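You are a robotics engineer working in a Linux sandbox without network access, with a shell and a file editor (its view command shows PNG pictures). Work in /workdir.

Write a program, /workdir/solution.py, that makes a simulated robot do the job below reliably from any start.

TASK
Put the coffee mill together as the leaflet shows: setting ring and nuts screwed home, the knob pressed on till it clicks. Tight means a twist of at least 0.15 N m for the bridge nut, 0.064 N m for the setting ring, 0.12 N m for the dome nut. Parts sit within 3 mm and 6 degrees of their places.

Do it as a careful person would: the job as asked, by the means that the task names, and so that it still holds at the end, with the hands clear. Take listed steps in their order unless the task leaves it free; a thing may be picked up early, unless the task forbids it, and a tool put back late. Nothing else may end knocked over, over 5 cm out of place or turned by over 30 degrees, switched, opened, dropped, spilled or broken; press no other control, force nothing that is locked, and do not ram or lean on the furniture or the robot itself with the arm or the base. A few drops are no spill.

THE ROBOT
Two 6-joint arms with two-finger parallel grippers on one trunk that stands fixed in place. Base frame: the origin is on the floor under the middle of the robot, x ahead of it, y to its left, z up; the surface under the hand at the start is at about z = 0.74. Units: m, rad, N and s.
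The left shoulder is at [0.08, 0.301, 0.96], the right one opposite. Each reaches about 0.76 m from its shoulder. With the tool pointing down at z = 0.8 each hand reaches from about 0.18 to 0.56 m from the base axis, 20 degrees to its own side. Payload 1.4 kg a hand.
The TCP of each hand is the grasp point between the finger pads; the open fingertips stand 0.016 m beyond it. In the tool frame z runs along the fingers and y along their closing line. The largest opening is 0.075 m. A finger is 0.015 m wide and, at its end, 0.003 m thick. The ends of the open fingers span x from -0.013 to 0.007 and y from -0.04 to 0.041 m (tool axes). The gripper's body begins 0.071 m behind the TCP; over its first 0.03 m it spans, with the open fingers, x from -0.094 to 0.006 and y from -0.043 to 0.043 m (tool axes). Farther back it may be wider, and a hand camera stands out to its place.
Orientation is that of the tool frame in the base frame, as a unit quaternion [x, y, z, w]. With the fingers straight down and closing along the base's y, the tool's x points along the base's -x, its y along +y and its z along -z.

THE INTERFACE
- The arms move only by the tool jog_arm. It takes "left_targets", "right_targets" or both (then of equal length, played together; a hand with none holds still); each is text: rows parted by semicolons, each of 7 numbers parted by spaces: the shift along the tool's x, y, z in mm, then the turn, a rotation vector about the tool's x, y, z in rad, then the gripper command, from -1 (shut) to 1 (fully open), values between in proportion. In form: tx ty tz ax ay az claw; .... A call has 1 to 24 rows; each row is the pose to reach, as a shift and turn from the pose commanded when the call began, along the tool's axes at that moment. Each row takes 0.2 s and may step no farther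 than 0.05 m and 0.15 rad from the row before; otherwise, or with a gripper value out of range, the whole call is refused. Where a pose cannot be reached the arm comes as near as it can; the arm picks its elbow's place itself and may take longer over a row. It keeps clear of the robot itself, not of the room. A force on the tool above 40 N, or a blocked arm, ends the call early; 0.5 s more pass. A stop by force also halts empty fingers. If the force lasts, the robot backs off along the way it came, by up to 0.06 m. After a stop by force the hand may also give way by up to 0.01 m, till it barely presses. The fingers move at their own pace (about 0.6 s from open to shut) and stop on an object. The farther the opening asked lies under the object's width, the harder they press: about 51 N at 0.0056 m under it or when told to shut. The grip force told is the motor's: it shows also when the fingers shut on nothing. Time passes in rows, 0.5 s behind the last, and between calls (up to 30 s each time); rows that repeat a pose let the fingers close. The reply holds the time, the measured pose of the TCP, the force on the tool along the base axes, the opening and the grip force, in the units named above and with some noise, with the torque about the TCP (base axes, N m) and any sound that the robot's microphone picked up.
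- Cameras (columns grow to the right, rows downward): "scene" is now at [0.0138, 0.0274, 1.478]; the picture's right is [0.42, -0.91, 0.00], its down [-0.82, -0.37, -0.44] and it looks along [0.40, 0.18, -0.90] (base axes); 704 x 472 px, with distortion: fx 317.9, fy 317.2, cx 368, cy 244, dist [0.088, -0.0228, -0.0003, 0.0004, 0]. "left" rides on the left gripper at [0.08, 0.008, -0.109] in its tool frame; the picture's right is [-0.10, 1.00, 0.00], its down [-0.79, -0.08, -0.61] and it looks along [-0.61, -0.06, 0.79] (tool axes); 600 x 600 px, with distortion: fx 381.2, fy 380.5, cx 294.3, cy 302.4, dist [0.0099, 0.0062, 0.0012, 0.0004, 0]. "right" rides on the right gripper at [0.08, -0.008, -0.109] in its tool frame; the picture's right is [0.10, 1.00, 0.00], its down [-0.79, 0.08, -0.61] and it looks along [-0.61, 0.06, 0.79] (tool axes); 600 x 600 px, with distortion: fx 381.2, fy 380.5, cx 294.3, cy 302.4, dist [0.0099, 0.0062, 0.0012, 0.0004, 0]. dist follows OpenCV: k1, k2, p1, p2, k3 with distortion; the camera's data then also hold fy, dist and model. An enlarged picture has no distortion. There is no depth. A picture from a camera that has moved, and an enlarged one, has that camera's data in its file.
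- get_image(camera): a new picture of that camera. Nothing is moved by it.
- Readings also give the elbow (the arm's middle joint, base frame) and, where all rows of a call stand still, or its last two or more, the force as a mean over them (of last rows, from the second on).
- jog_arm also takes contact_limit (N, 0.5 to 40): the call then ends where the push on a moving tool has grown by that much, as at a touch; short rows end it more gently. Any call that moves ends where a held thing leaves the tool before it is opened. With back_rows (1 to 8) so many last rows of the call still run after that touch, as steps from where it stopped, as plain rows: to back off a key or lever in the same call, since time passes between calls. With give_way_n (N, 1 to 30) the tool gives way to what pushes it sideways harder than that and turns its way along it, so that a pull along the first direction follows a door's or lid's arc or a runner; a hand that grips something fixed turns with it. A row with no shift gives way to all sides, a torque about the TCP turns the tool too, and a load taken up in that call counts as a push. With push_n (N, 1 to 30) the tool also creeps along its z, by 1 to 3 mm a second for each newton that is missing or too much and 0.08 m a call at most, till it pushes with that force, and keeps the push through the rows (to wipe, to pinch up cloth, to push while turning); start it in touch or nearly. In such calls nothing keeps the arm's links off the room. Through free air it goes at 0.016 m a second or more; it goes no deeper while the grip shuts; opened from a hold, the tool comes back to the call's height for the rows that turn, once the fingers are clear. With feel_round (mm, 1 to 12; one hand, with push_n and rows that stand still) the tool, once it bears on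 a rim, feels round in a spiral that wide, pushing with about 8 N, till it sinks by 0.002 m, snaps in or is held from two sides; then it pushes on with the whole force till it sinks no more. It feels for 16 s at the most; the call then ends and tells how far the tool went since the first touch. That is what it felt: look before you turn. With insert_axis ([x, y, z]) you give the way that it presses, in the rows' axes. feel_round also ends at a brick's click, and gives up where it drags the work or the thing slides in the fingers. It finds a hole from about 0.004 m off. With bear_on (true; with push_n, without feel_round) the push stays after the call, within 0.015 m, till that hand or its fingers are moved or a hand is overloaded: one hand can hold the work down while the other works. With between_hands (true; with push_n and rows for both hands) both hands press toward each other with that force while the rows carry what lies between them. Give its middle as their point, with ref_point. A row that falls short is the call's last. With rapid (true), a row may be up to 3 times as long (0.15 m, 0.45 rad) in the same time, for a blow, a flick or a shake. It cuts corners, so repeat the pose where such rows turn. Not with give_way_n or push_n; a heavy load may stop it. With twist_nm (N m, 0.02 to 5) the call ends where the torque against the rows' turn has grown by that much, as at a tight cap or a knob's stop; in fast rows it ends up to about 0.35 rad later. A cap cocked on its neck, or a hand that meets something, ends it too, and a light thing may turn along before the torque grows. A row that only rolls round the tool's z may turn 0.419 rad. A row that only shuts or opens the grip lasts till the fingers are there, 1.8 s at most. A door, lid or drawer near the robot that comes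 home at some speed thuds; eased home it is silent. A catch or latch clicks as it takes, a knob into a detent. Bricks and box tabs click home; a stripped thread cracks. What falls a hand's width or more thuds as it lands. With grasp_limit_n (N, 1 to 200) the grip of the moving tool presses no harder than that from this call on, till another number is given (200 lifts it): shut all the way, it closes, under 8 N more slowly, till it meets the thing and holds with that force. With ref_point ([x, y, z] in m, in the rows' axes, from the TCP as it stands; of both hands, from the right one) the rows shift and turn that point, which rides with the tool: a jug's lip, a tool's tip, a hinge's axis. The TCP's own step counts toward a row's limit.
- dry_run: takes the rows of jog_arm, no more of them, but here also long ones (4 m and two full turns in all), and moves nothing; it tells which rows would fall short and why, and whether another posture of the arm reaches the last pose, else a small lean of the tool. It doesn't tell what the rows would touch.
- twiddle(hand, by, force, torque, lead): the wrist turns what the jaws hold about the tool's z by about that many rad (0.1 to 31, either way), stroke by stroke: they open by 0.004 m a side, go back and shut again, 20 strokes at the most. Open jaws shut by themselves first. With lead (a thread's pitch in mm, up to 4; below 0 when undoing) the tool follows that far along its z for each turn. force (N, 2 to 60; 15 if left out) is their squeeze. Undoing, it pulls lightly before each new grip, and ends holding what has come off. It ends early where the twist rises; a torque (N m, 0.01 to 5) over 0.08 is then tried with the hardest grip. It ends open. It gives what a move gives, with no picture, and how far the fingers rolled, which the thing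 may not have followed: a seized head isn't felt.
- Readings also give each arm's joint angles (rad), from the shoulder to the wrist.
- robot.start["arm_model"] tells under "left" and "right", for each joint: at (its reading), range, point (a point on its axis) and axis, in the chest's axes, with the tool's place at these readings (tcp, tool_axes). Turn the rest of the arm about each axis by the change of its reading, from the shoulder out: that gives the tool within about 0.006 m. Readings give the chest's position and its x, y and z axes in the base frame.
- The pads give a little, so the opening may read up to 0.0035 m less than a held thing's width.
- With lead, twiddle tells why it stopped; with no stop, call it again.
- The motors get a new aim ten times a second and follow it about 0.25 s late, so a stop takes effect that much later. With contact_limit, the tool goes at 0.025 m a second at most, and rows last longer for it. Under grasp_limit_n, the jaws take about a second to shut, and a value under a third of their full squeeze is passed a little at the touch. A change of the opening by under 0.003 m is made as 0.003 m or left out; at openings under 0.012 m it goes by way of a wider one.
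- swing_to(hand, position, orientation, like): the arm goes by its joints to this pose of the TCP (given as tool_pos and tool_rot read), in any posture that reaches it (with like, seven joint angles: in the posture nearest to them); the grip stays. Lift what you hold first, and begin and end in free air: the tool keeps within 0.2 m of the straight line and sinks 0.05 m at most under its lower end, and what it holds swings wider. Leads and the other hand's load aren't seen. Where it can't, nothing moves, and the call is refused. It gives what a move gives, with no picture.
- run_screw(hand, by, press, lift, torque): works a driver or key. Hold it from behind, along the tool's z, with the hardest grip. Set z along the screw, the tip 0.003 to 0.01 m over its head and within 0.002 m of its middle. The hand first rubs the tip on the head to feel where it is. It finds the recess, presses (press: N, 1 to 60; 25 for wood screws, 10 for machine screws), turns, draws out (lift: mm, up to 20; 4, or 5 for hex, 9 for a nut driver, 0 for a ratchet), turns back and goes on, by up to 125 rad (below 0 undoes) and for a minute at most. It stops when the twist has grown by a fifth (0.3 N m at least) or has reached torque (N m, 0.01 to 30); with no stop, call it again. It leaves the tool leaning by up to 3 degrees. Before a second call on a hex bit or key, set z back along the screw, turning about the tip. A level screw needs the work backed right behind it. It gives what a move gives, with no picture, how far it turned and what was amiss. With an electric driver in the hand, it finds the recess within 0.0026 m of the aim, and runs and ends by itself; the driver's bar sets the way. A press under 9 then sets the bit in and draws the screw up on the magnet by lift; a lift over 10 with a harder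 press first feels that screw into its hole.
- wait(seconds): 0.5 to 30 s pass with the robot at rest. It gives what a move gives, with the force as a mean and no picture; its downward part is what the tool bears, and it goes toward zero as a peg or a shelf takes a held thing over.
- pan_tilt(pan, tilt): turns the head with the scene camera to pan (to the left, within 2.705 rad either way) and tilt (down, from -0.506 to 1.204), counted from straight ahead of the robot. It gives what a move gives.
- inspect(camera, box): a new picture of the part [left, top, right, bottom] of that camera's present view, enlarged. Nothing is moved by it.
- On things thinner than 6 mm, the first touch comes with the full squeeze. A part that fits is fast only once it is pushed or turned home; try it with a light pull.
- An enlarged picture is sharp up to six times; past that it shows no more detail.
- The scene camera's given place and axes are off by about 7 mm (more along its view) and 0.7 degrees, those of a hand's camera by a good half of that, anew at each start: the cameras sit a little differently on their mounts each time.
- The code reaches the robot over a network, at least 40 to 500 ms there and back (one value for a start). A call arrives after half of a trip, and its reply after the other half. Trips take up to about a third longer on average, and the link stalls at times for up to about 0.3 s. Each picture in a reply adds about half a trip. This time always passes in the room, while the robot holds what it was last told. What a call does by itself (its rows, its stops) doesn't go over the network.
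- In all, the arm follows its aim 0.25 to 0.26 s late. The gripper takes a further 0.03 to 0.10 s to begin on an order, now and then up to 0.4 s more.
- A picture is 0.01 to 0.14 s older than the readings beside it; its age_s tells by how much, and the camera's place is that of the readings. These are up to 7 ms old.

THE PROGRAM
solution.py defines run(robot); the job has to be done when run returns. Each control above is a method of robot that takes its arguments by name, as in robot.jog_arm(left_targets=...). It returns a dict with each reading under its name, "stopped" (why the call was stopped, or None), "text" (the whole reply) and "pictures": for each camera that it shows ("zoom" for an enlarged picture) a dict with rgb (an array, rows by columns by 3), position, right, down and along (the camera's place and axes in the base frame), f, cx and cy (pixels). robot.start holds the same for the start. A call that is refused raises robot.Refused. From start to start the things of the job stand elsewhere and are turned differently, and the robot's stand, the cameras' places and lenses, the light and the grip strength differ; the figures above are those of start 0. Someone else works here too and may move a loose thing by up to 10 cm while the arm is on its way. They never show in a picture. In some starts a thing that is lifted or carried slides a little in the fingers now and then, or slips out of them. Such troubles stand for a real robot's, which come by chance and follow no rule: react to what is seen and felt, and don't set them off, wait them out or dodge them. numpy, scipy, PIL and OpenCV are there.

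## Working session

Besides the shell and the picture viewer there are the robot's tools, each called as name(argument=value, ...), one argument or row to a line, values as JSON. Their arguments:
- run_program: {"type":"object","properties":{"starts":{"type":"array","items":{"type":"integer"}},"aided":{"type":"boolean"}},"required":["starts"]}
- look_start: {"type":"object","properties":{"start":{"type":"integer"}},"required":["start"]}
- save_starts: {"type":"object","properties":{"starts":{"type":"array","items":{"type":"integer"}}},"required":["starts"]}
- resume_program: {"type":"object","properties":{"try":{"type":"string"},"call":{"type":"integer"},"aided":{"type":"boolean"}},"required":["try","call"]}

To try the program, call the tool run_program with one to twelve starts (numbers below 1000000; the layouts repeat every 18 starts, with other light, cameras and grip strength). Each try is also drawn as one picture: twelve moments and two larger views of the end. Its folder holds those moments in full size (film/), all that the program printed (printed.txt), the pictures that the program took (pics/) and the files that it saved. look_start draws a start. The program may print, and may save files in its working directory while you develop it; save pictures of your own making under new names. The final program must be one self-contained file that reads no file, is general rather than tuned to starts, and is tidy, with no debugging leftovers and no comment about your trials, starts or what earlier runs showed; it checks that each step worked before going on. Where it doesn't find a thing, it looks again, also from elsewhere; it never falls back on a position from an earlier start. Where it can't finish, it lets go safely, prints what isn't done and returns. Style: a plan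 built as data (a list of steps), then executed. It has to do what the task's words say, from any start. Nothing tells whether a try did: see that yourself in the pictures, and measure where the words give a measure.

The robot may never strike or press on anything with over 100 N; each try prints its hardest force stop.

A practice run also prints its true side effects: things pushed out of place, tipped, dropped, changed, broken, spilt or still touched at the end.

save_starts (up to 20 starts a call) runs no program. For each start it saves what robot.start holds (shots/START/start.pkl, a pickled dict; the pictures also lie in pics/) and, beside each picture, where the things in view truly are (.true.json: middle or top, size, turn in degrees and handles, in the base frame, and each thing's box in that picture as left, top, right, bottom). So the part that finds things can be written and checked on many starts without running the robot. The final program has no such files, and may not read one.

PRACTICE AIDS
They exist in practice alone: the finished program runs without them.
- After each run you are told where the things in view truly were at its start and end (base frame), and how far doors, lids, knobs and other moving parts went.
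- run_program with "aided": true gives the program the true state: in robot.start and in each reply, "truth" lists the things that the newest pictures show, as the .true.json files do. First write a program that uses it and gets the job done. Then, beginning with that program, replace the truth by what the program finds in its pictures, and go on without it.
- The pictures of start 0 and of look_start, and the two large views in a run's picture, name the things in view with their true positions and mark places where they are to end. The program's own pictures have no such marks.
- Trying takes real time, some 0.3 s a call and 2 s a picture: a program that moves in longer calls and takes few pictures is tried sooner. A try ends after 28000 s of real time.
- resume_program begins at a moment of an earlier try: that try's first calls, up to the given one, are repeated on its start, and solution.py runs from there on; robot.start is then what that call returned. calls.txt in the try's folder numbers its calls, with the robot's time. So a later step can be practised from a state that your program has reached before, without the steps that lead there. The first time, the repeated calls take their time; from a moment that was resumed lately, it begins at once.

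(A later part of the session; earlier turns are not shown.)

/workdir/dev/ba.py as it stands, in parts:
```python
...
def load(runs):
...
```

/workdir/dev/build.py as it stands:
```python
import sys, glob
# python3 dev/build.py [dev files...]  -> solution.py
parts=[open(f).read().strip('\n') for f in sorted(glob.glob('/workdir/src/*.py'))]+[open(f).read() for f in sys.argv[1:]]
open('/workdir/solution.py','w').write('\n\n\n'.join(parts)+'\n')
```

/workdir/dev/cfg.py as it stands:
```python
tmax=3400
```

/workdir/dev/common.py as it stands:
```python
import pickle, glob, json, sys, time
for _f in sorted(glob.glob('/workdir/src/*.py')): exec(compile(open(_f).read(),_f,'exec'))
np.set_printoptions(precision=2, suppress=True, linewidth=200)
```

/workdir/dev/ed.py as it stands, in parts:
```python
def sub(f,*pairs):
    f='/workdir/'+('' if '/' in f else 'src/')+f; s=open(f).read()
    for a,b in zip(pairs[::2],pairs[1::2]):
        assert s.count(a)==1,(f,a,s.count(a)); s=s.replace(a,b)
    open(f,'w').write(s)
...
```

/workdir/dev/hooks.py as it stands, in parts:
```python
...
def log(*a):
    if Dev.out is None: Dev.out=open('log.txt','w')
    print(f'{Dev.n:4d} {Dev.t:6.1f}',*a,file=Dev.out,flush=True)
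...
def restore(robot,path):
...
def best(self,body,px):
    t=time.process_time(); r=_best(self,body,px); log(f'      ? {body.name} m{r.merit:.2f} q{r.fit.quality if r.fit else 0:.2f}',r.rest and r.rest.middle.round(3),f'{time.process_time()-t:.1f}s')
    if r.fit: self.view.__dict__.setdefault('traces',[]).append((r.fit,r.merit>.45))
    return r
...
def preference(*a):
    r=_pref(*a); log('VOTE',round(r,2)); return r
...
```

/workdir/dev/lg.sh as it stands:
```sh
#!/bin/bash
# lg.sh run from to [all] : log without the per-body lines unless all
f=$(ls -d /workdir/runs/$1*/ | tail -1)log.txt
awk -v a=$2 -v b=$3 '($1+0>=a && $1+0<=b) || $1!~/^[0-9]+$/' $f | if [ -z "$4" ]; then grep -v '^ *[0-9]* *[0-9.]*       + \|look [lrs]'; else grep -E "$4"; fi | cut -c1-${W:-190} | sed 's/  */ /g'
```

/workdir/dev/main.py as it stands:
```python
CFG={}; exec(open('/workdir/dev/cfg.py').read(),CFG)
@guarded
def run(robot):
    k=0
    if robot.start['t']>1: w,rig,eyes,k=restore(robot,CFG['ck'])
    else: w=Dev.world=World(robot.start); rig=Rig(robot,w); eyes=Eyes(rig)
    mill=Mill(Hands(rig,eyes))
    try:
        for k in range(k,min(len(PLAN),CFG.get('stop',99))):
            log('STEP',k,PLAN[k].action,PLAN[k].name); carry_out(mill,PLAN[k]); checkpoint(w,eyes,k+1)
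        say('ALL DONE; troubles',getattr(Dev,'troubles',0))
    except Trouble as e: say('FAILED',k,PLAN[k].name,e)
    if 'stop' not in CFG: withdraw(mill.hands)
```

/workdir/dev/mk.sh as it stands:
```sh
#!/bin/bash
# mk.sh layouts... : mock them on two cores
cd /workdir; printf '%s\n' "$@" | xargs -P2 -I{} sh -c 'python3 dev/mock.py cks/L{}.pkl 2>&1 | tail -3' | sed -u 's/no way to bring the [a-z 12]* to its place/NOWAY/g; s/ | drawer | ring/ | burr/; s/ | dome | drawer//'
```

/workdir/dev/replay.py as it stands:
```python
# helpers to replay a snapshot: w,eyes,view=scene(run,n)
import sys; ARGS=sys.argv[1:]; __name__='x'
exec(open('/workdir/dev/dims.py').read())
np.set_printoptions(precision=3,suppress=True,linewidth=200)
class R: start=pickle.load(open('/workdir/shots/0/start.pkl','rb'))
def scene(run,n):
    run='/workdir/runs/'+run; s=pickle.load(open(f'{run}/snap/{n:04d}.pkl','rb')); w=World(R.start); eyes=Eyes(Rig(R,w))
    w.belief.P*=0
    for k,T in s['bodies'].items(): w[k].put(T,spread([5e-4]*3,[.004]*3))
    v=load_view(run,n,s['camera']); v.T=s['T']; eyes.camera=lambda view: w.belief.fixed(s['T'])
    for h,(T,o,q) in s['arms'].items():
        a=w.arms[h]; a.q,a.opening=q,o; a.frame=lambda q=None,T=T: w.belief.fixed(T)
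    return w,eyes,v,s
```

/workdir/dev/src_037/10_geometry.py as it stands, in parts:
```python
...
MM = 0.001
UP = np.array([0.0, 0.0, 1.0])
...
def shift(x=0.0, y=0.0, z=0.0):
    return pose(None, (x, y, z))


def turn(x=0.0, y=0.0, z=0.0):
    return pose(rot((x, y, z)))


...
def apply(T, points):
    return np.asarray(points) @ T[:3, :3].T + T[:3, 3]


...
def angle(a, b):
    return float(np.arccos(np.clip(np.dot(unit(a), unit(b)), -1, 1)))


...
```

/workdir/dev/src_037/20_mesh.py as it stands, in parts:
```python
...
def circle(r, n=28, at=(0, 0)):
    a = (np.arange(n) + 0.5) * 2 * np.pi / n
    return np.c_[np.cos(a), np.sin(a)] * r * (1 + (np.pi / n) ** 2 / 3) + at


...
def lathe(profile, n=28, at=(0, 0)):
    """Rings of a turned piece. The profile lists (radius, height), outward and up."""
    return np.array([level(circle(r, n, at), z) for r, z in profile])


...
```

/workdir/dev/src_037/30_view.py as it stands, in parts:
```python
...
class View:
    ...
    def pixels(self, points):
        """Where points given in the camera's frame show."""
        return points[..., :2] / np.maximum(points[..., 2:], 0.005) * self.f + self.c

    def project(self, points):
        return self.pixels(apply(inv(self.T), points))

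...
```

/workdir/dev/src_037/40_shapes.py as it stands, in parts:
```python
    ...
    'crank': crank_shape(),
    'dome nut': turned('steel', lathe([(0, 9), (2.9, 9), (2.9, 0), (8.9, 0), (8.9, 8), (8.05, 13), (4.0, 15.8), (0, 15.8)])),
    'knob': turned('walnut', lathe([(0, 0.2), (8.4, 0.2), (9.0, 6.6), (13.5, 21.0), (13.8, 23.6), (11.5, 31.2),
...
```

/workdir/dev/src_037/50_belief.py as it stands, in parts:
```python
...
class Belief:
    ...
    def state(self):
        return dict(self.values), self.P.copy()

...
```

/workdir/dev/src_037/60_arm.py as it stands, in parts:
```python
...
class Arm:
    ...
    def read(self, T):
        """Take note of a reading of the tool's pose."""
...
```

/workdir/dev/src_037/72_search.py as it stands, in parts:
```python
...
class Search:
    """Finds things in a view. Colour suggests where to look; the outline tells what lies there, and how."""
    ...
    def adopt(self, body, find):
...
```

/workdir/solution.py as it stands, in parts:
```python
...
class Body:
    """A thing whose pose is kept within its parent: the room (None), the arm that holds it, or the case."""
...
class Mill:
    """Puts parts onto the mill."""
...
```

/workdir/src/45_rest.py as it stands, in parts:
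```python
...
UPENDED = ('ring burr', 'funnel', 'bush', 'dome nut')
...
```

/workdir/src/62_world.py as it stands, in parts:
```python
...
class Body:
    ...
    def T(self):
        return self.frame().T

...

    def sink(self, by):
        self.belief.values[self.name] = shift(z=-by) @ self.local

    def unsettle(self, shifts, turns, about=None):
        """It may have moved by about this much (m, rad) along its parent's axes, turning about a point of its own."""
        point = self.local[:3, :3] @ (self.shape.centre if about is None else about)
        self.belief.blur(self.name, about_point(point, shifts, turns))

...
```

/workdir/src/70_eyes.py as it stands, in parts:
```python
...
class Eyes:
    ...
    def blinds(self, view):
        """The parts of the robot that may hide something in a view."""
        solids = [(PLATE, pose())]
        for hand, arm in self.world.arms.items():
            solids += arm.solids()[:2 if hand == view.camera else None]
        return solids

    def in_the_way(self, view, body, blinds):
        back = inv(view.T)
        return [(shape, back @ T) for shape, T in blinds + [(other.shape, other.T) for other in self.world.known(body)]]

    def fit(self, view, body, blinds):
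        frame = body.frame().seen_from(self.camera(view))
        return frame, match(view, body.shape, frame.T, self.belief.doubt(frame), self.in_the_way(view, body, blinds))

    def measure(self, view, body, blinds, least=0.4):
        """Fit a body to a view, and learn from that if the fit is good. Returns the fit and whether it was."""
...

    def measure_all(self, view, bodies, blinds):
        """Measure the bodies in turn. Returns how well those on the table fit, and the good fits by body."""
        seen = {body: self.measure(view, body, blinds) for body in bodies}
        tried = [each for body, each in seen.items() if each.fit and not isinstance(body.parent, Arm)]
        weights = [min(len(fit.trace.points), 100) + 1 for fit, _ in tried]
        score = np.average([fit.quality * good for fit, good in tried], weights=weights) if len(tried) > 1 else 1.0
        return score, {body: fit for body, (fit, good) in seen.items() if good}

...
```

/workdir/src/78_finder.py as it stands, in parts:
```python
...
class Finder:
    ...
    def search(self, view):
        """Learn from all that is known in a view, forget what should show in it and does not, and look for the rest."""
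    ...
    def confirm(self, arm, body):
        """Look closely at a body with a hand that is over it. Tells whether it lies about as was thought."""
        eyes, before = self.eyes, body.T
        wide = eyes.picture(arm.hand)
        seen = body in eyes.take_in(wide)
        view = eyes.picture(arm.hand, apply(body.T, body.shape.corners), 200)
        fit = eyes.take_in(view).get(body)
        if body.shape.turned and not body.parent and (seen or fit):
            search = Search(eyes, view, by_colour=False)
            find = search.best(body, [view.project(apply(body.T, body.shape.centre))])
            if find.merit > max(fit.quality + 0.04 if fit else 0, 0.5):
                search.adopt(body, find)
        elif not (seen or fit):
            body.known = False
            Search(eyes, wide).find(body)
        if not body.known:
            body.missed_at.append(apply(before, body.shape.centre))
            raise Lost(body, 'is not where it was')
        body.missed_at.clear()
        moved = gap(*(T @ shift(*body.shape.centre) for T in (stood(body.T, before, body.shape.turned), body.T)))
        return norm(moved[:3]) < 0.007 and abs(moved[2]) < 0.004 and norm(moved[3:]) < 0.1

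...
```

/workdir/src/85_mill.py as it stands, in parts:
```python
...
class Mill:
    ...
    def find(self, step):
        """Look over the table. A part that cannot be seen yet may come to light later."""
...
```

```bash
cd /workdir && grep -n "def swing" -A8 src/10_geometry.py; W=170 dev/lg.sh 037_start175 1276 1420 'TROUB|ROUTE|STEP|took|PUT|CONF|FOUND|\? dome' | head -40; cat dev/det.py | cut -c1-220
```

```text
67:def swing(a, b):
68-    """The least rotation that takes direction a to direction b."""
69-    axis = np.cross(a, b)
70-    if norm(axis) < 1e-9:
71-        axis = np.cross(a, (0.6, 0.8, 0.0)) * 1e-9
72-    return rot(axis / (norm(axis) + 1e-30) * np.arctan2(norm(axis), np.dot(a, b)))
73-
74-
75-def stood(T, goal, turned):
1276 1773.2 STEP 15 screw dome nut
1276 1773.2 ROUTE dome nut right lean 43 [ 0.39 -0.09 0.75] [0.15 1.06 1.18 0.7 0.73 1.54] 2.9s
1284 1791.4 ? dome nut m0.44 q0.53 [ 0.58 -0.28 0.76] 0.2s
1284 1791.4 CONFIRM dome nut True err 4 -0 -0 tilt 91/86
1295 1800.7 took dome nut 0.016 37.8 [-1.3 -0. 0.3 0. -0.7 -0. ]
1307 1819.5 ? dome nut m0.44 q0.47 [ 0.39 -0.09 0.76] 0.2s
1307 1819.5 TROUBLE the dome nut is not where it was
1332 1830.4 ? dome nut m0.52 q0.71 [ 0.39 -0.09 0.76] 0.3s
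1332 1830.4 FOUND dome nut 0.52 [ 0.39 -0.09 0.76] err 7 -4 2 tilt 16/180
1332 1830.4 ROUTE dome nut left lean 11 direct [-0.95 0.92 1.37 0.66 -0. 1.69] 0.1s
1337 1845.1 ? dome nut m0.43 q0.57 [ 0.39 -0.09 0.76] 0.2s
1337 1845.1 CONFIRM dome nut False err 5 -3 3 tilt 4/180
1337 1845.1 ROUTE dome nut left lean 11 direct [-1. 0.96 1.3 0.76 -0.15 1.84] 0.1s
1341 1848.6 ? dome nut m0.51 q0.54 [ 0.39 -0.09 0.76] 0.1s
1341 1848.6 CONFIRM dome nut True err 5 -3 3 tilt 3/180
1351 1857.5 took dome nut 0.0164 35.7 [-2. 0. -0.2 -0. -0.6 0. ]
exec(open('/workdir/dev/mos.py').read().split("if __name__")[0])
exec(open('/workdir/dev/hooks.py').read().split('class Dev')[0])
class R: start=pickle.load(open('/workdir/shots/0/start.pkl','rb'))
ORDER=['left board','right board','case','funnel','drawer','bridge','crank','ring burr','spindle','setting ring','knob','thrust washer','bush','lock washer','bridge nut 1','bridge nut 2','dome nut']
_b=Search.best
def best(s,body,px):
    t=time.process_time(); r=_b(s,body,px); s.last=tuple(r)+(0,len(px),time.process_time()-t,s.tint(body.shape,s.view.T@r[1].T) if r[1] else 0); return r
Search.best=best
def detect(s,verbose=True):
    d=load(s); w=World(R.start); rig=Rig(R,w); eyes=Eyes(rig)
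    for h,a in w.arms.items(): a.q=d['q'][h]
    wv=View(d['whole']); wv.camera='scene'; v=stitched(d['tiles'],1600.); v.camera='scene'; res={}
    se=Search(eyes,wv); se.find(w['leaflet']); res['leaflet']=se.last
    v.T=eyes.camera(v).T; f=eyes.measure(v,w['leaflet'],[]).fit; print('leaflet',round(res['leaflet'][0],2),f and round(f.quality,2),w['leaflet'].T[2,:2]); se=Search(eyes,v)
    for n in ORDER: se.find(w[n]); res[n]=se.last
    errs={}
    for n,r in res.items():
        b=w[n]; ts=[t for t in d['things'] if TRUE_NAMES.get(t['name'],t['name'])==b.kind]
        if b.known and ts:
            c=apply(b.T,b.shape.centre); t=min(ts,key=lambda t:norm(t['centre']-c)); errs[n]=(c-t['centre'])*1e3,t
    med=np.median([e for e,_ in errs.values()],0)*(1,1,0); print('==',s,med,round(sum(r[5] for r in res.values())),'s')
    for n,r in res.items():
        b=w[n]; txt=f'{n:14s} m{r[0]:.2f} q{r[1].quality if r[1] else 0:.2f} c{r[6]:.2f} x{r[1].crosswise():.2f} l{r[1].lopsided():.2f} n{r[4]} {r[5]:.1f}s'; bad=r[0]<.55
        if n in errs:
            e,t=errs[n]; tl=np.degrees(angle(b.T[:3,2],UP)); yw=np.degrees(wrap(yaw_of(b.T)-np.radians(t['yaw']),np.pi if n in('bridge','leaflet') else 2*np.pi))*(not b.shape.turned)
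            txt+=f" {(e-med).round(0)} tilt {tl:.0f}/{t['tilt']} yaw {yw:.0f}"; bad|=norm(e-med)>(15 if n=='leaflet' else 5) or abs(tl-t['tilt'])>8 or abs(yw)>3
        if verbose or bad: print(txt)
    im=(255*(v.rgb/255)**.75).astype(np.uint8)
    for b in w.known():
        for x in Trace(v,b.shape,inv(v.T)@b.T,(),400 if b.shape.radius>.1 else 60).pixels: cv2.circle(im,tuple(np.rint(x).astype(int)),1,(0,255,0),-1)
    cv2.imwrite(f'/tmp/det{s}.png',im[100:1100,200:2500,::-1])
    return w,se
if __name__=='__main__':
    for s in sys.argv[1:]: detect(s,len(sys.argv)==2)
```

```bash
cd /workdir && cat > dev/upend.py <<'E'
exec(open('/workdir/dev/replay.py').read())
import re
def per(run,n,name='dome nut'):
    w,eyes,v,s=scene(run,n); b=w[name]; se=Search(eyes,v,by_colour=False); px=v.project(apply(b.T,b.shape.centre)); old=se.rests; out=[]
    f=se.best(b,[px]); out.append(f"best {f.merit:.2f}/{np.degrees(angle((v.T@f.fit.T)[:3,2],UP)):.0f}")
    for nm,c in (('same',lambda T:T[:3,2]@b.T[:3,2]>.8),('flip',lambda T:T[:3,2]@b.T[:3,2]<-.8)):
        se.rests=lambda *a: [r for r in old(*a) if c(r.turn)]
        try: f=se.best(b,[px]); out.append(f'{nm} m{f.merit:.2f} q{f.fit.quality:.2f}'); out.append(f.fit.T)
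        except Exception as e: out.append(str(e))
    Ts=[o for o in out if not isinstance(o,str)]
    print(run,n,name,round(np.degrees(angle(b.T[:3,2],UP))),'true',[t['tilt'] for t in s['truth'].get(b.kind,[])],*[o for o in out if isinstance(o,str)],len(Ts)>1 and round(preference(v,b.shape,Ts,eyes.in_the_way(v,b,eyes.blinds(v)),.6*MM),2))
for run in sorted(os.path.basename(p) for p in glob.glob('/workdir/runs/037_*')):
    L=open(f'/workdir/runs/{run}/log.txt').read().splitlines(); snaps={int(f[-8:-4]) for f in glob.glob(f'/workdir/runs/{run}/snap/*.pkl')}
    ns=[int(l.split()[0]) for l in L if 'CONFIRM dome' in l]+[1307]*('175' in run)
    for n in sorted(ns)[:5]: per(run,n)
E
python3 dev/upend.py 2>&1 | tail -34
```

```text
037_start154 1054 dome nut 0 true [0] best 0.63/1 same m0.63 q0.64 flip m0.32 q0.43 0.39
037_start155 1263 dome nut 1 true [0] best 0.71/1 same m0.71 q0.71 flip m0.36 q0.47 0.48
037_start158 1081 dome nut 1 true [0] best 0.66/1 same m0.66 q0.67 flip m0.32 q0.36 0.62
037_start160 934 dome nut 1 true [0] best 0.69/1 same m0.69 q0.69 flip m0.29 q0.34 0.66
037_start161 1151 dome nut 0 true [0] best 0.63/1 same m0.63 q0.63 flip m0.34 q0.46 0.43
037_start162 1162 dome nut 0 true [0] best 0.64/0 same m0.64 q0.64 flip m0.41 q0.45 0.67
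037_start163 990 dome nut 0 true [0] best 0.58/1 same m0.58 q0.59 flip m0.29 q0.40 0.41
037_start164 1240 dome nut 0 true [0] best 0.61/1 same m0.61 q0.61 flip m0.37 q0.46 0.36
037_start167 1358 dome nut 0 true [0] best 0.66/1 same m0.66 q0.66 flip m0.37 q0.41 0.68
037_start174 1173 dome nut 0 true [0] best 0.69/1 same m0.69 q0.69 flip m0.37 q0.48 0.74
037_start175 1284 dome nut 91 true [86] best 0.44/87 same m0.25 q0.32 flip m0.48 q0.56 -0.43
037_start175 1307 dome nut 9 true [180] best 0.59/168 same m0.41 q0.41 flip m0.59 q0.70 -0.5
037_start175 1337 dome nut 4 true [180] best 0.53/3 same m0.53 q0.57 flip m0.51 q0.55 -0.25
037_start175 1341 dome nut 3 true [180] best 0.50/2 same m0.50 q0.53 flip m0.48 q0.52 -0.27
037_start175 1897 dome nut 5 true [180] best 0.57/3 same m0.57 q0.60 flip m0.46 q0.50 -0.16
```

```bash
cd /workdir && cat > /tmp/v.py <<'E'
exec(open('/workdir/dev/replay.py').read())
ims=[]
for n in (1307,1337,1341,1897):
    w,eyes,v,s=scene('037_start175',n); b=w['dome nut']; se=Search(eyes,v,by_colour=False); px=v.project(apply(b.T,b.shape.centre)); old=se.rests; row=[]
    for c in (None,lambda T:T[2,2]>.8,lambda T:T[2,2]<-.8):
        x0,y0=(px-75).astype(int); im=cv2.resize((255*(v.rgb[y0:y0+150,x0:x0+150]/255)**.7).astype(np.uint8),None,fx=2,fy=2)
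        if c:
            se.rests=lambda *a: [r for r in old(*a) if c(r.turn)]; f=se.best(b,[px]).fit
            for p,h in zip(v.pixels(apply(f.T,f.trace.points)),f.hits): cv2.circle(im,tuple(np.rint((p-(x0,y0))*2+.5).astype(int)),1,(0,255,0) if h>.4 else (255,0,0),-1)
        row.append(im)
    ims.append(np.vstack(row))
cv2.imwrite('/tmp/m.png',np.hstack(ims)[...,::-1])
E
python3 /tmp/v.py
```

```text
(no output)
```

View /tmp/m.png

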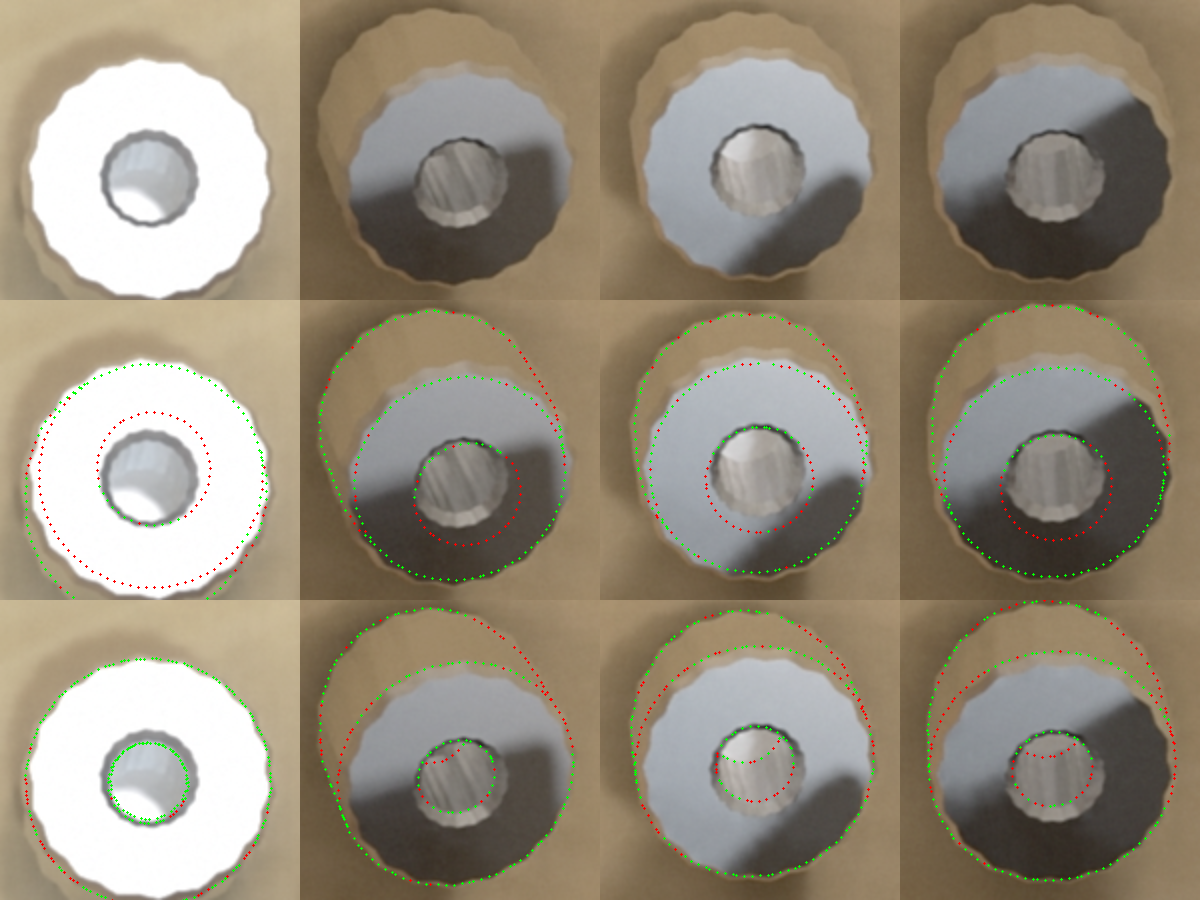

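```bash
cd /workdir && sed -n 1,99p src/20_mesh.py | grep -n "def tube" -A4; grep -n "sharp\|crease" src/20_mesh.py src/30_view.py | head; for P in "(0,9),(3.4,9),(3.4,0),(8.9,0),(8.9,8)" "(0,9),(2.9,9),(3.4,0),(8.55,0),(8.9,8)" "(0,9),(2.9,9),(3.4,0),(8.4,0),(8.9,0.6),(8.9,8)" "(0,9),(2.9,9),(2.9,.6),(3.45,0),(8.4,0),(8.9,0.6),(8.9,8)" "(0,7),(2.9,7),(3.4,0),(8.5,0),(8.9,1.2),(8.9,8)"; do echo "$P"; sed "s/^import re/SHAPES['dome nut']=turned('steel',lathe([$P,(8.05,13),(4.0,15.8),(0,15.8)]))/" dev/upend.py > /tmp/u.py; python3 /tmp/u.py | python3 -c "
import sys,re,numpy as np
L=sys.stdin.read().splitlines(); f=lambda l:[float(x) for x in re.search(r'same m(\S+) q\S+ flip m(\S+) q\S+ (\S+)',l).groups()]
print('  upright',np.mean([f(l) for l in L[:10]],0).round(2),np.min([f(l)[0]-f(l)[1] for l in L[:10]]).round(2),*[f(l) for l in L[10:]])"; done
```

```text
25:def tube(bore, radius, height, bevel=0.0):
26-    """A ring whose outer edges are bevelled."""
27-    wall = [(radius - bevel, 0), (radius, bevel), (radius, height - bevel), (radius - bevel, height)]
28-    return lathe([(bore, 0), *(wall if bevel else wall[1:3]), (bore, height), (bore, 0)])
29-
src/20_mesh.py:67:        crease = bend < self.CREASE
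src/20_mesh.py:69:        self.ends, self.sides, self.crease = ends[keep], sides[keep], crease[keep]
src/20_mesh.py:73:            self.crease = np.r_[self.crease, np.ones(len(line), bool)]
src/20_mesh.py:97:        lines = [np.linspace(a, b, int(norm(b - a) / 0.002) + 2) for a, b in self.ends[self.crease]]
src/30_view.py:43:        """How sharply the colour changes along each normal, from -reach to reach pixels."""
src/30_view.py:112:    edges = np.flatnonzero((facing[:, 0] != facing[:, 1]) | shape.crease & facing[:, 0])
src/30_view.py:140:    """Offsets and strengths of the sharpest edges in each row of a contrast table."""
(0,9),(3.4,9),(3.4,0),(8.9,0),(8.9,8)
  upright [0.65 0.32 0.54] 0.23 [0.29, 0.46, -0.37] [0.41, 0.71, -0.61] [0.53, 0.44, -0.14] [0.51, 0.44, -0.14] [0.57, 0.39, -0.09]
(0,9),(2.9,9),(3.4,0),(8.55,0),(8.9,8)
  upright [0.59 0.35 0.52] 0.13 [0.54, 0.51, -0.14] [0.48, 0.65, -0.65] [0.57, 0.54, -0.36] [0.55, 0.6, -0.32] [0.61, 0.51, -0.29]
(0,9),(2.9,9),(3.4,0),(8.4,0),(8.9,0.6),(8.9,8)
  upright [0.64 0.31 0.58] 0.26 [0.57, 0.48, -0.29] [0.41, 0.57, -0.65] [0.57, 0.52, -0.33] [0.52, 0.52, -0.21] [0.6, 0.51, -0.35]
(0,9),(2.9,9),(2.9,.6),(3.45,0),(8.4,0),(8.9,0.6),(8.9,8)
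  upright [0.64 0.27 0.6 ] 0.27 [0.59, 0.52, -0.38] [0.42, 0.58, -0.68] [0.56, 0.55, -0.38] [0.52, 0.55, -0.24] [0.6, 0.52, -0.34]
(0,7),(2.9,7),(3.4,0),(8.5,0),(8.9,1.2),(8.9,8)
  upright [0.63 0.34 0.54] 0.18 [0.59, 0.51, -0.08] [0.43, 0.63, -0.65] [0.58, 0.55, -0.31] [0.54, 0.6, -0.24] [0.62, 0.52, -0.3]
```

```bash
cd /workdir && python3 - <<'E'
exec(open('/workdir/dev/ed.py').read())
sub('40_shapes.py',"lathe([(0, 9), (2.9, 9), (2.9, 0), (8.9, 0), (8.9, 8), (8.05, 13), (4.0, 15.8), (0, 15.8)])),",
"lathe([(0, 9), (2.9, 9), (2.9, 0.6), (3.45, 0), (8.4, 0), (8.9, 0.6), (8.9, 8), (8.05, 13),\n                                       (4.0, 15.8), (0, 15.8)])),")
sub('62_world.py','''    def sink(self, by):
''','''    def turn_over(self):
        self.belief.values[self.name] = self.local @ shift(*2 * self.shape.centre) @ turn(x=np.pi)

    def sink(self, by):
''')
sub('70_eyes.py','''    def measure_all(self''','''    def tell_ends(self, view, body):
        """A round body may have much the same outline either way round. Turn it over if its finer edges say so."""
        blinds, before = self.blinds(view), self.belief.state()
        stay = self.fit(view, body, blinds)[1]
        body.turn_over()
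        body.unsettle(1.5 * MM, 0.05)
        over, good = self.measure(view, body, blinds, max(stay.quality - 0.12, 0.42) if stay else 1.0)
        if not good or preference(view, body.shape, (over.T, stay.T), self.in_the_way(view, body, blinds), 0.6 * MM) < 0.15:
            self.belief.restore(before)

    def measure_all(self''')
sub('78_finder.py',"""            if find.merit > max(fit.quality + 0.04 if fit else 0, 0.5):
                search.adopt(body, find)
""","""            if find.merit > (max(fit.quality + 0.04, 0.5) if fit else 0.42):
                search.adopt(body, find)
            if body.kind in UPENDED:
                eyes.tell_ends(view, body)
""")
E
cat > dev/upend.py <<'E'
exec(open('/workdir/dev/replay.py').read())
import re,collections
_p=preference
def preference(*a):
    global PREF; PREF=round(_p(*a),2); return PREF
out=collections.defaultdict(list)
for run in sorted(os.path.basename(p) for p in glob.glob('/workdir/runs/03[4567]_*') if os.path.isdir(p+'/pics') and os.path.exists(p+'/calls.pkl')):
    L=open(f'/workdir/runs/{run}/log.txt').read().splitlines()
    for name in UPENDED:
        for n in [int(l.split()[0]) for l in L if 'CONFIRM '+name in l]+[1307]*('175' in run and name=='dome nut'):
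            try: w,eyes,v,s=scene(run,n)
            except Exception: continue
            b=w[name]; b.unsettle(.7*MM,.02); T=b.T; PREF=None; eyes.tell_ends(v,b); flipped=T[:3,2]@b.T[:3,2]<0; tt=[t['tilt'] for t in s['truth'].get(b.kind,[])]
            if flipped or T[2,2]<.9 or tt!=[0] or (PREF or -1)>-.1: print(run[-3:],n,name,round(np.degrees(angle(T[:3,2],UP))),tt,PREF,'FLIP'*int(flipped))
            out[name].append(PREF)
for k,v in out.items(): print(k,len(v),sorted(x for x in v if x is not None)[-6:])
E
python3 dev/upend.py | tail -40
```

```text
149 1284 dome nut 81 [86] 0.11 
150 234 funnel 16 [16] None 
152 1139 dome nut 88 [86] None 
153 206 funnel 21 [21] None 
156 315 funnel 17 [17] None 
156 1199 dome nut 0 [] None 
156 1203 dome nut 22 [] None 
156 1257 dome nut 0 [] 0.32 FLIP
156 1413 dome nut 85 [] None 
156 1417 dome nut 80 [] None 
156 1523 dome nut 85 [] None 
156 1527 dome nut 82 [] None 
159 185 funnel 13 [12] None 
160 129 ring burr 28 [28] None 
161 249 funnel 17 [17] None 
162 211 ring burr 21 [21] -0.48 
163 175 ring burr 16 [17] -0.4 
164 166 ring burr 16 [17] -0.07 
164 284 funnel 13 [13] None 
167 264 funnel 13 [13] None 
167 367 bush 180 [180] None 
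167 372 bush 179 [180] None 
167 396 bush 97 [58] None 
167 400 bush 98 [58] None 
174 332 funnel 17 [17] None 
175 1284 dome nut 91 [86] 0.34 FLIP
175 1337 dome nut 4 [180] 0.39 FLIP
175 1341 dome nut 3 [180] 0.3 FLIP
175 1897 dome nut 5 [180] 0.34 FLIP
175 1902 dome nut 3 [180] 0.71 FLIP
175 2256 dome nut 0 [180] 0.42 FLIP
175 2261 dome nut 1 [180] 0.72 FLIP
175 2769 dome nut 1 [180] 0.46 FLIP
175 2773 dome nut 0 [180] 0.53 FLIP
175 3026 dome nut 21 [180] None 
175 1307 dome nut 9 [180] 0.66 FLIP
ring burr 28 [np.float64(-0.32), np.float64(-0.31), np.float64(-0.31), np.float64(-0.3), np.float64(-0.27), np.float64(-0.07)]
funnel 19 []
bush 40 [np.float64(-0.24)]
dome nut 42 [np.float64(0.42), np.float64(0.46), np.float64(0.53), np.float64(0.66), np.float64(0.71), np.float64(0.72)]
```

```bash
cd /workdir && cat dev/raw.py | cut -c1-250; ls -d runs/*_start156 runs/*_start149 runs/*_start152; python3 dev/raw.py 4 280 "156:1199:dome nut" 1257 "149:1284:dome nut" "152:1139:dome nut"; W=150 dev/lg.sh 036_start149 1280 1400 'TROUB|ROUTE|took|PUT|CONF|DONE' | head
```

```text
# raw.py COLS SIZE RUN:N[:name] ... : crops of the raw pictures round a body -> /tmp/m.png
exec(open('/workdir/dev/replay.py').read())
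cols,size=int(ARGS[0]),int(ARGS[1]); ims=[]; name=None
for a in ARGS[2:]:
    p=a.split(':')
    if len(p)>1: run=glob.glob('/workdir/runs/*start'+p[0])[-1]; name=p[2] if len(p)>2 else None; p=p[1:]
    n=int(p[0]); s=pickle.load(open(f'{run}/snap/{n:04d}.pkl','rb')); v=load_view(run,n,s['camera']); v.T=s['T']; im=(255*(v.rgb/255)**.7).astype(np.uint8)
    c,h=v.size/2,v.size.max()/2
    if name in s['bodies']: sh=SHAPES[name.rstrip(' 12')]; px=v.project(apply(s['bodies'][name],sh.corners)); c,h=(px.min(0)+px.max(0))/2,np.ptp(px,axis=0).max()*.95
    k=size/(2*h); im=cv2.warpAffine(im,np.array([[k,0,size/2-k*c[0]],[0,k,size/2-k*c[1]]]),(size,size),flags=cv2.INTER_CUBIC); cv2.putText(im,f'{run[-3:]} {n}',(2,12),0,.45,(0,0,255),1); ims.append(im)
ims+=[ims[0]*0]*(-len(ims)%cols); Image.fromarray(np.vstack([np.hstack(ims[i:i+cols]) for i in range(0,len(ims),cols)])).save('/tmp/m.png')
runs/036_start149
runs/036_start152
runs/036_start156
1284 2329.5 CONFIRM dome nut False err -1 4 -0 tilt 100/86
1284 2329.5 TROUBLE no way to bring the dome nut to its place
1284 2329.5 TROUBLE no way to bring the dome nut to its place
1284 2329.5 TROUBLE no way to bring the dome nut to its place
1284 2329.5 TROUBLE no way to bring the dome nut to its place
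1284 2329.5 TROUBLE no way to bring the dome nut to its place
1284 2329.5 TROUBLE no way to bring the dome nut to its place
```

View /tmp/m.png

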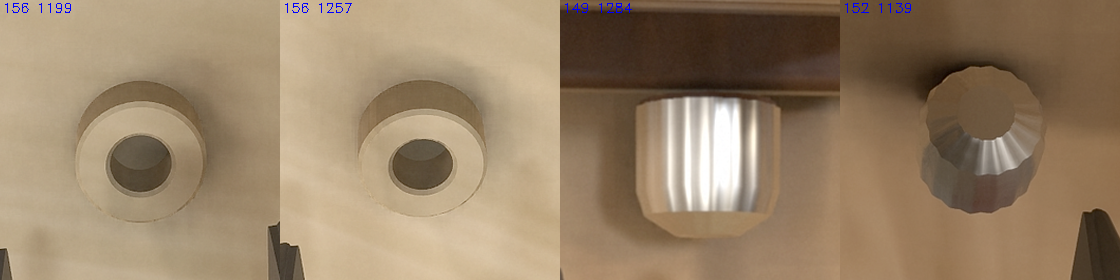

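```bash
cd /workdir && ls runs/037_start175 runs/037_start175/pics | head -30; sed -n 200,204p runs/037_start175/calls.txt | cut -c1-400; cat runs/037_start175/pics/100_*.json | head -c 600; ls cks
```

```text
runs/037_start175:
calls.pkl
calls.txt
ck
film
film.png
log.txt
ov
pics
printed.txt
snap
solution.py

runs/037_start175/pics:
000_left.json
000_left.png
000_right.json
000_right.png
000_scene.json
000_scene.png
001_zoom.json
001_zoom.png
002_zoom.json
002_zoom.png
011_scene.json
011_scene.png
012_zoom.json
012_zoom.png
013_zoom.json
013_zoom.png
200 261.0 s inspect
201 262.1 s jog_arm
202 262.9 s jog_arm
203 263.7 s jog_arm
204 265.0 s jog_arm
{"position": [0.2625, 0.053, 0.8543], "right": [0.7663, 0.6387, 0.0705], "down": [0.113, -0.242, 0.9637], "along": [0.6325, -0.7304, -0.2576], "f": 383.6, "cx": 294.6, "cy": 303.1, "age_s": 0.026}L0.pkl
L1.pkl
L10.pkl
L11.pkl
L12.pkl
L13.pkl
L14.pkl
L15.pkl
L16.pkl
L17.pkl
L2.pkl
L3.pkl
L4.pkl
L5.pkl
L6.pkl
L7.pkl
L8.pkl
L9.pkl
```

```bash
cd /workdir && python3 - <<'E'
exec(open('/workdir/dev/common.py').read())
d=pickle.load(open('runs/037_start175/ck/1276.pkl','rb'))
for k,(x,y,z) in enumerate(((.39,-.09,.75),(.5,-.2,.75))):
    d['values']['dome nut']=shift(x,y,z+.0158)@turn(x=np.pi); pickle.dump(d,open(f'cks/Lup{k}.pkl','wb'))
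E
time dev/mk.sh up0 up1 13 3
```

```text
Lup1 | dome R50 >32e1.2 R48 >40e1.8 L10 >20e1.7 stroke4.1 | knob L48 >30e1.5 30s
Lup0 | dome R50 >32e1.2 R48 >40e1.8 L10 >20e1.7 stroke4.1 | knob L48 >30e1.5 35s
L3 | case L0 >0e1.5 @0.34,0.08,120 c0.4 | drawer L10 >10e1.8 | burr L0 >0e1.7 | spindl L0 >0e1.6 | funnel L31 >31e1.7 | bridge L0 >0e1.5 | bush R20 >20e1.4 | nut1 L20 >20e1.6 stroke4.1 | nut2 L33 >41e2.1 R1 >20e1.4 stroke4.1 | thrust R19 >20e1.3 | settin R20 >20e1.3 stroke2.1 | lock L1 >0e1.6 | crank R20 >20e1.1 | dome L20 >20e1.4 stroke4.1 | knob R10 >10e1.4 134s
L13 | case L10 >10e1.3 @0.39,0.13,0 c6.4 | drawer L42 >40e2.2 R10 >10e1.2 | burr L39 >40e1.8 L0 >0e1.5 | spindl **unknown** | funnel L31 >31e2.5 | bridge L10 >10e1.6 | bush R41 >40e2.2 L0 >0e1.6 | nut1 L0 >0e1.4 stroke4.0 | nut2 L18 >30e1.7 stroke4.1 | thrust R31 >30e0.7 | settin R30 >30e2.0 L0 >0e1.5 stroke3.1 | lock R0 >0e1.5 L0 >0e1.5 | crank R1 >0e1.5 L10 >10e1.6 | dome R28 >41e2.0 R9 >10e1.6 L0 >0e1.4 stroke4.1 | knob L47 >30e1.5 157s
real	3m8.512s
user	5m50.990s
sys	0m0.887s
```

```bash
cd /workdir; for r in runs/036_* runs/037_*; do echo $r $(stat -c %y $r/solution.py | cut -c12-16) $(stat -c %y $r/pics/001_zoom.png | cut -c12-16) $(stat -c %y $r/log.txt | cut -c12-16) $(wc -l < $r/calls.txt) $(tail -1 $r/printed.txt); done; df -h /workdir | tail -1; du -sh runs
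```

```text
runs/036_start145 21:12 00:00 21:42 899 899 cpu 228 t 1586.7
runs/036_start146 21:12 21:22 316 316 cpu 56 t 500.0
runs/036_start147 21:12 22:29 1508 1509 cpu 180 t 2322.2
runs/036_start148 21:12 22:29 1415 1416 cpu 223 t 2187.8
runs/036_start149 21:12 00:00 22:12 1286 1287 cpu 483 t 2377.6
runs/036_start150 21:12 00:00 22:51 1873 1874 cpu 167 t 2575.3
runs/036_start151 21:12 00:00 22:23 1393 1394 cpu 183 t 2049.3
runs/036_start152 21:12 00:00 22:22 1445 1446 cpu 193 t 2079.6
runs/036_start153 21:12 00:00 22:21 1333 1334 cpu 184 t 2087.1
runs/036_start156 21:12 00:00 22:08 1532 1533 cpu 388 t 2341.2
runs/036_start157 21:12 21:21 277 284 cpu 107 t 495.1
runs/037_start154 23:23 00:00 01:01 1351 1352 cpu 194 t 2413.5
runs/037_start155 23:23 00:00 00:54 1561 1562 cpu 173 t 2286.3
runs/037_start158 23:24 00:00 00:43 1351 1352 cpu 156 t 2038.6
runs/037_start159 23:23 00:00 00:26 1416 1417 cpu 179 t 2577.4
runs/037_start160 23:23 00:00 00:39 1233 1234 cpu 169 t 1859.6
runs/037_start161 23:24 00:00 00:50 1430 1431 cpu 143 t 1966.0
runs/037_start162 23:24 00:00 00:45 1470 1471 cpu 186 t 2123.1
runs/037_start163 23:23 00:00 00:39 1207 1208 cpu 253 t 1830.7
runs/037_start164 23:23 00:00 00:55 1561 1562 cpu 171 t 2176.8
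runs/037_start167 23:23 00:00 01:06 1678 1679 cpu 209 t 2698.4
runs/037_start174 23:23 00:00 01:01 1505 1505 cpu 174 t 2136.1
runs/037_start175 23:24 00:00 02:02 3030 3030 cpu 263 t 3287.6
/dev/vda        252G  6.8G   75G   9% /
5.1G	runsstat: cannot statx 'runs/036_start146/pics/001_zoom.png': No such file or directory
stat: cannot statx 'runs/036_start147/pics/001_zoom.png': No such file or directory
stat: cannot statx 'runs/036_start148/pics/001_zoom.png': No such file or directory
stat: cannot statx 'runs/036_start157/pics/001_zoom.png': No such file or directory
```

```bash
cd /workdir && cp -r src dev/src_038 && python3 dev/build.py dev/hooks.py dev/main.py && python3 -c "import ast;ast.parse(open('solution.py').read())"
```

```text
(no output)
```

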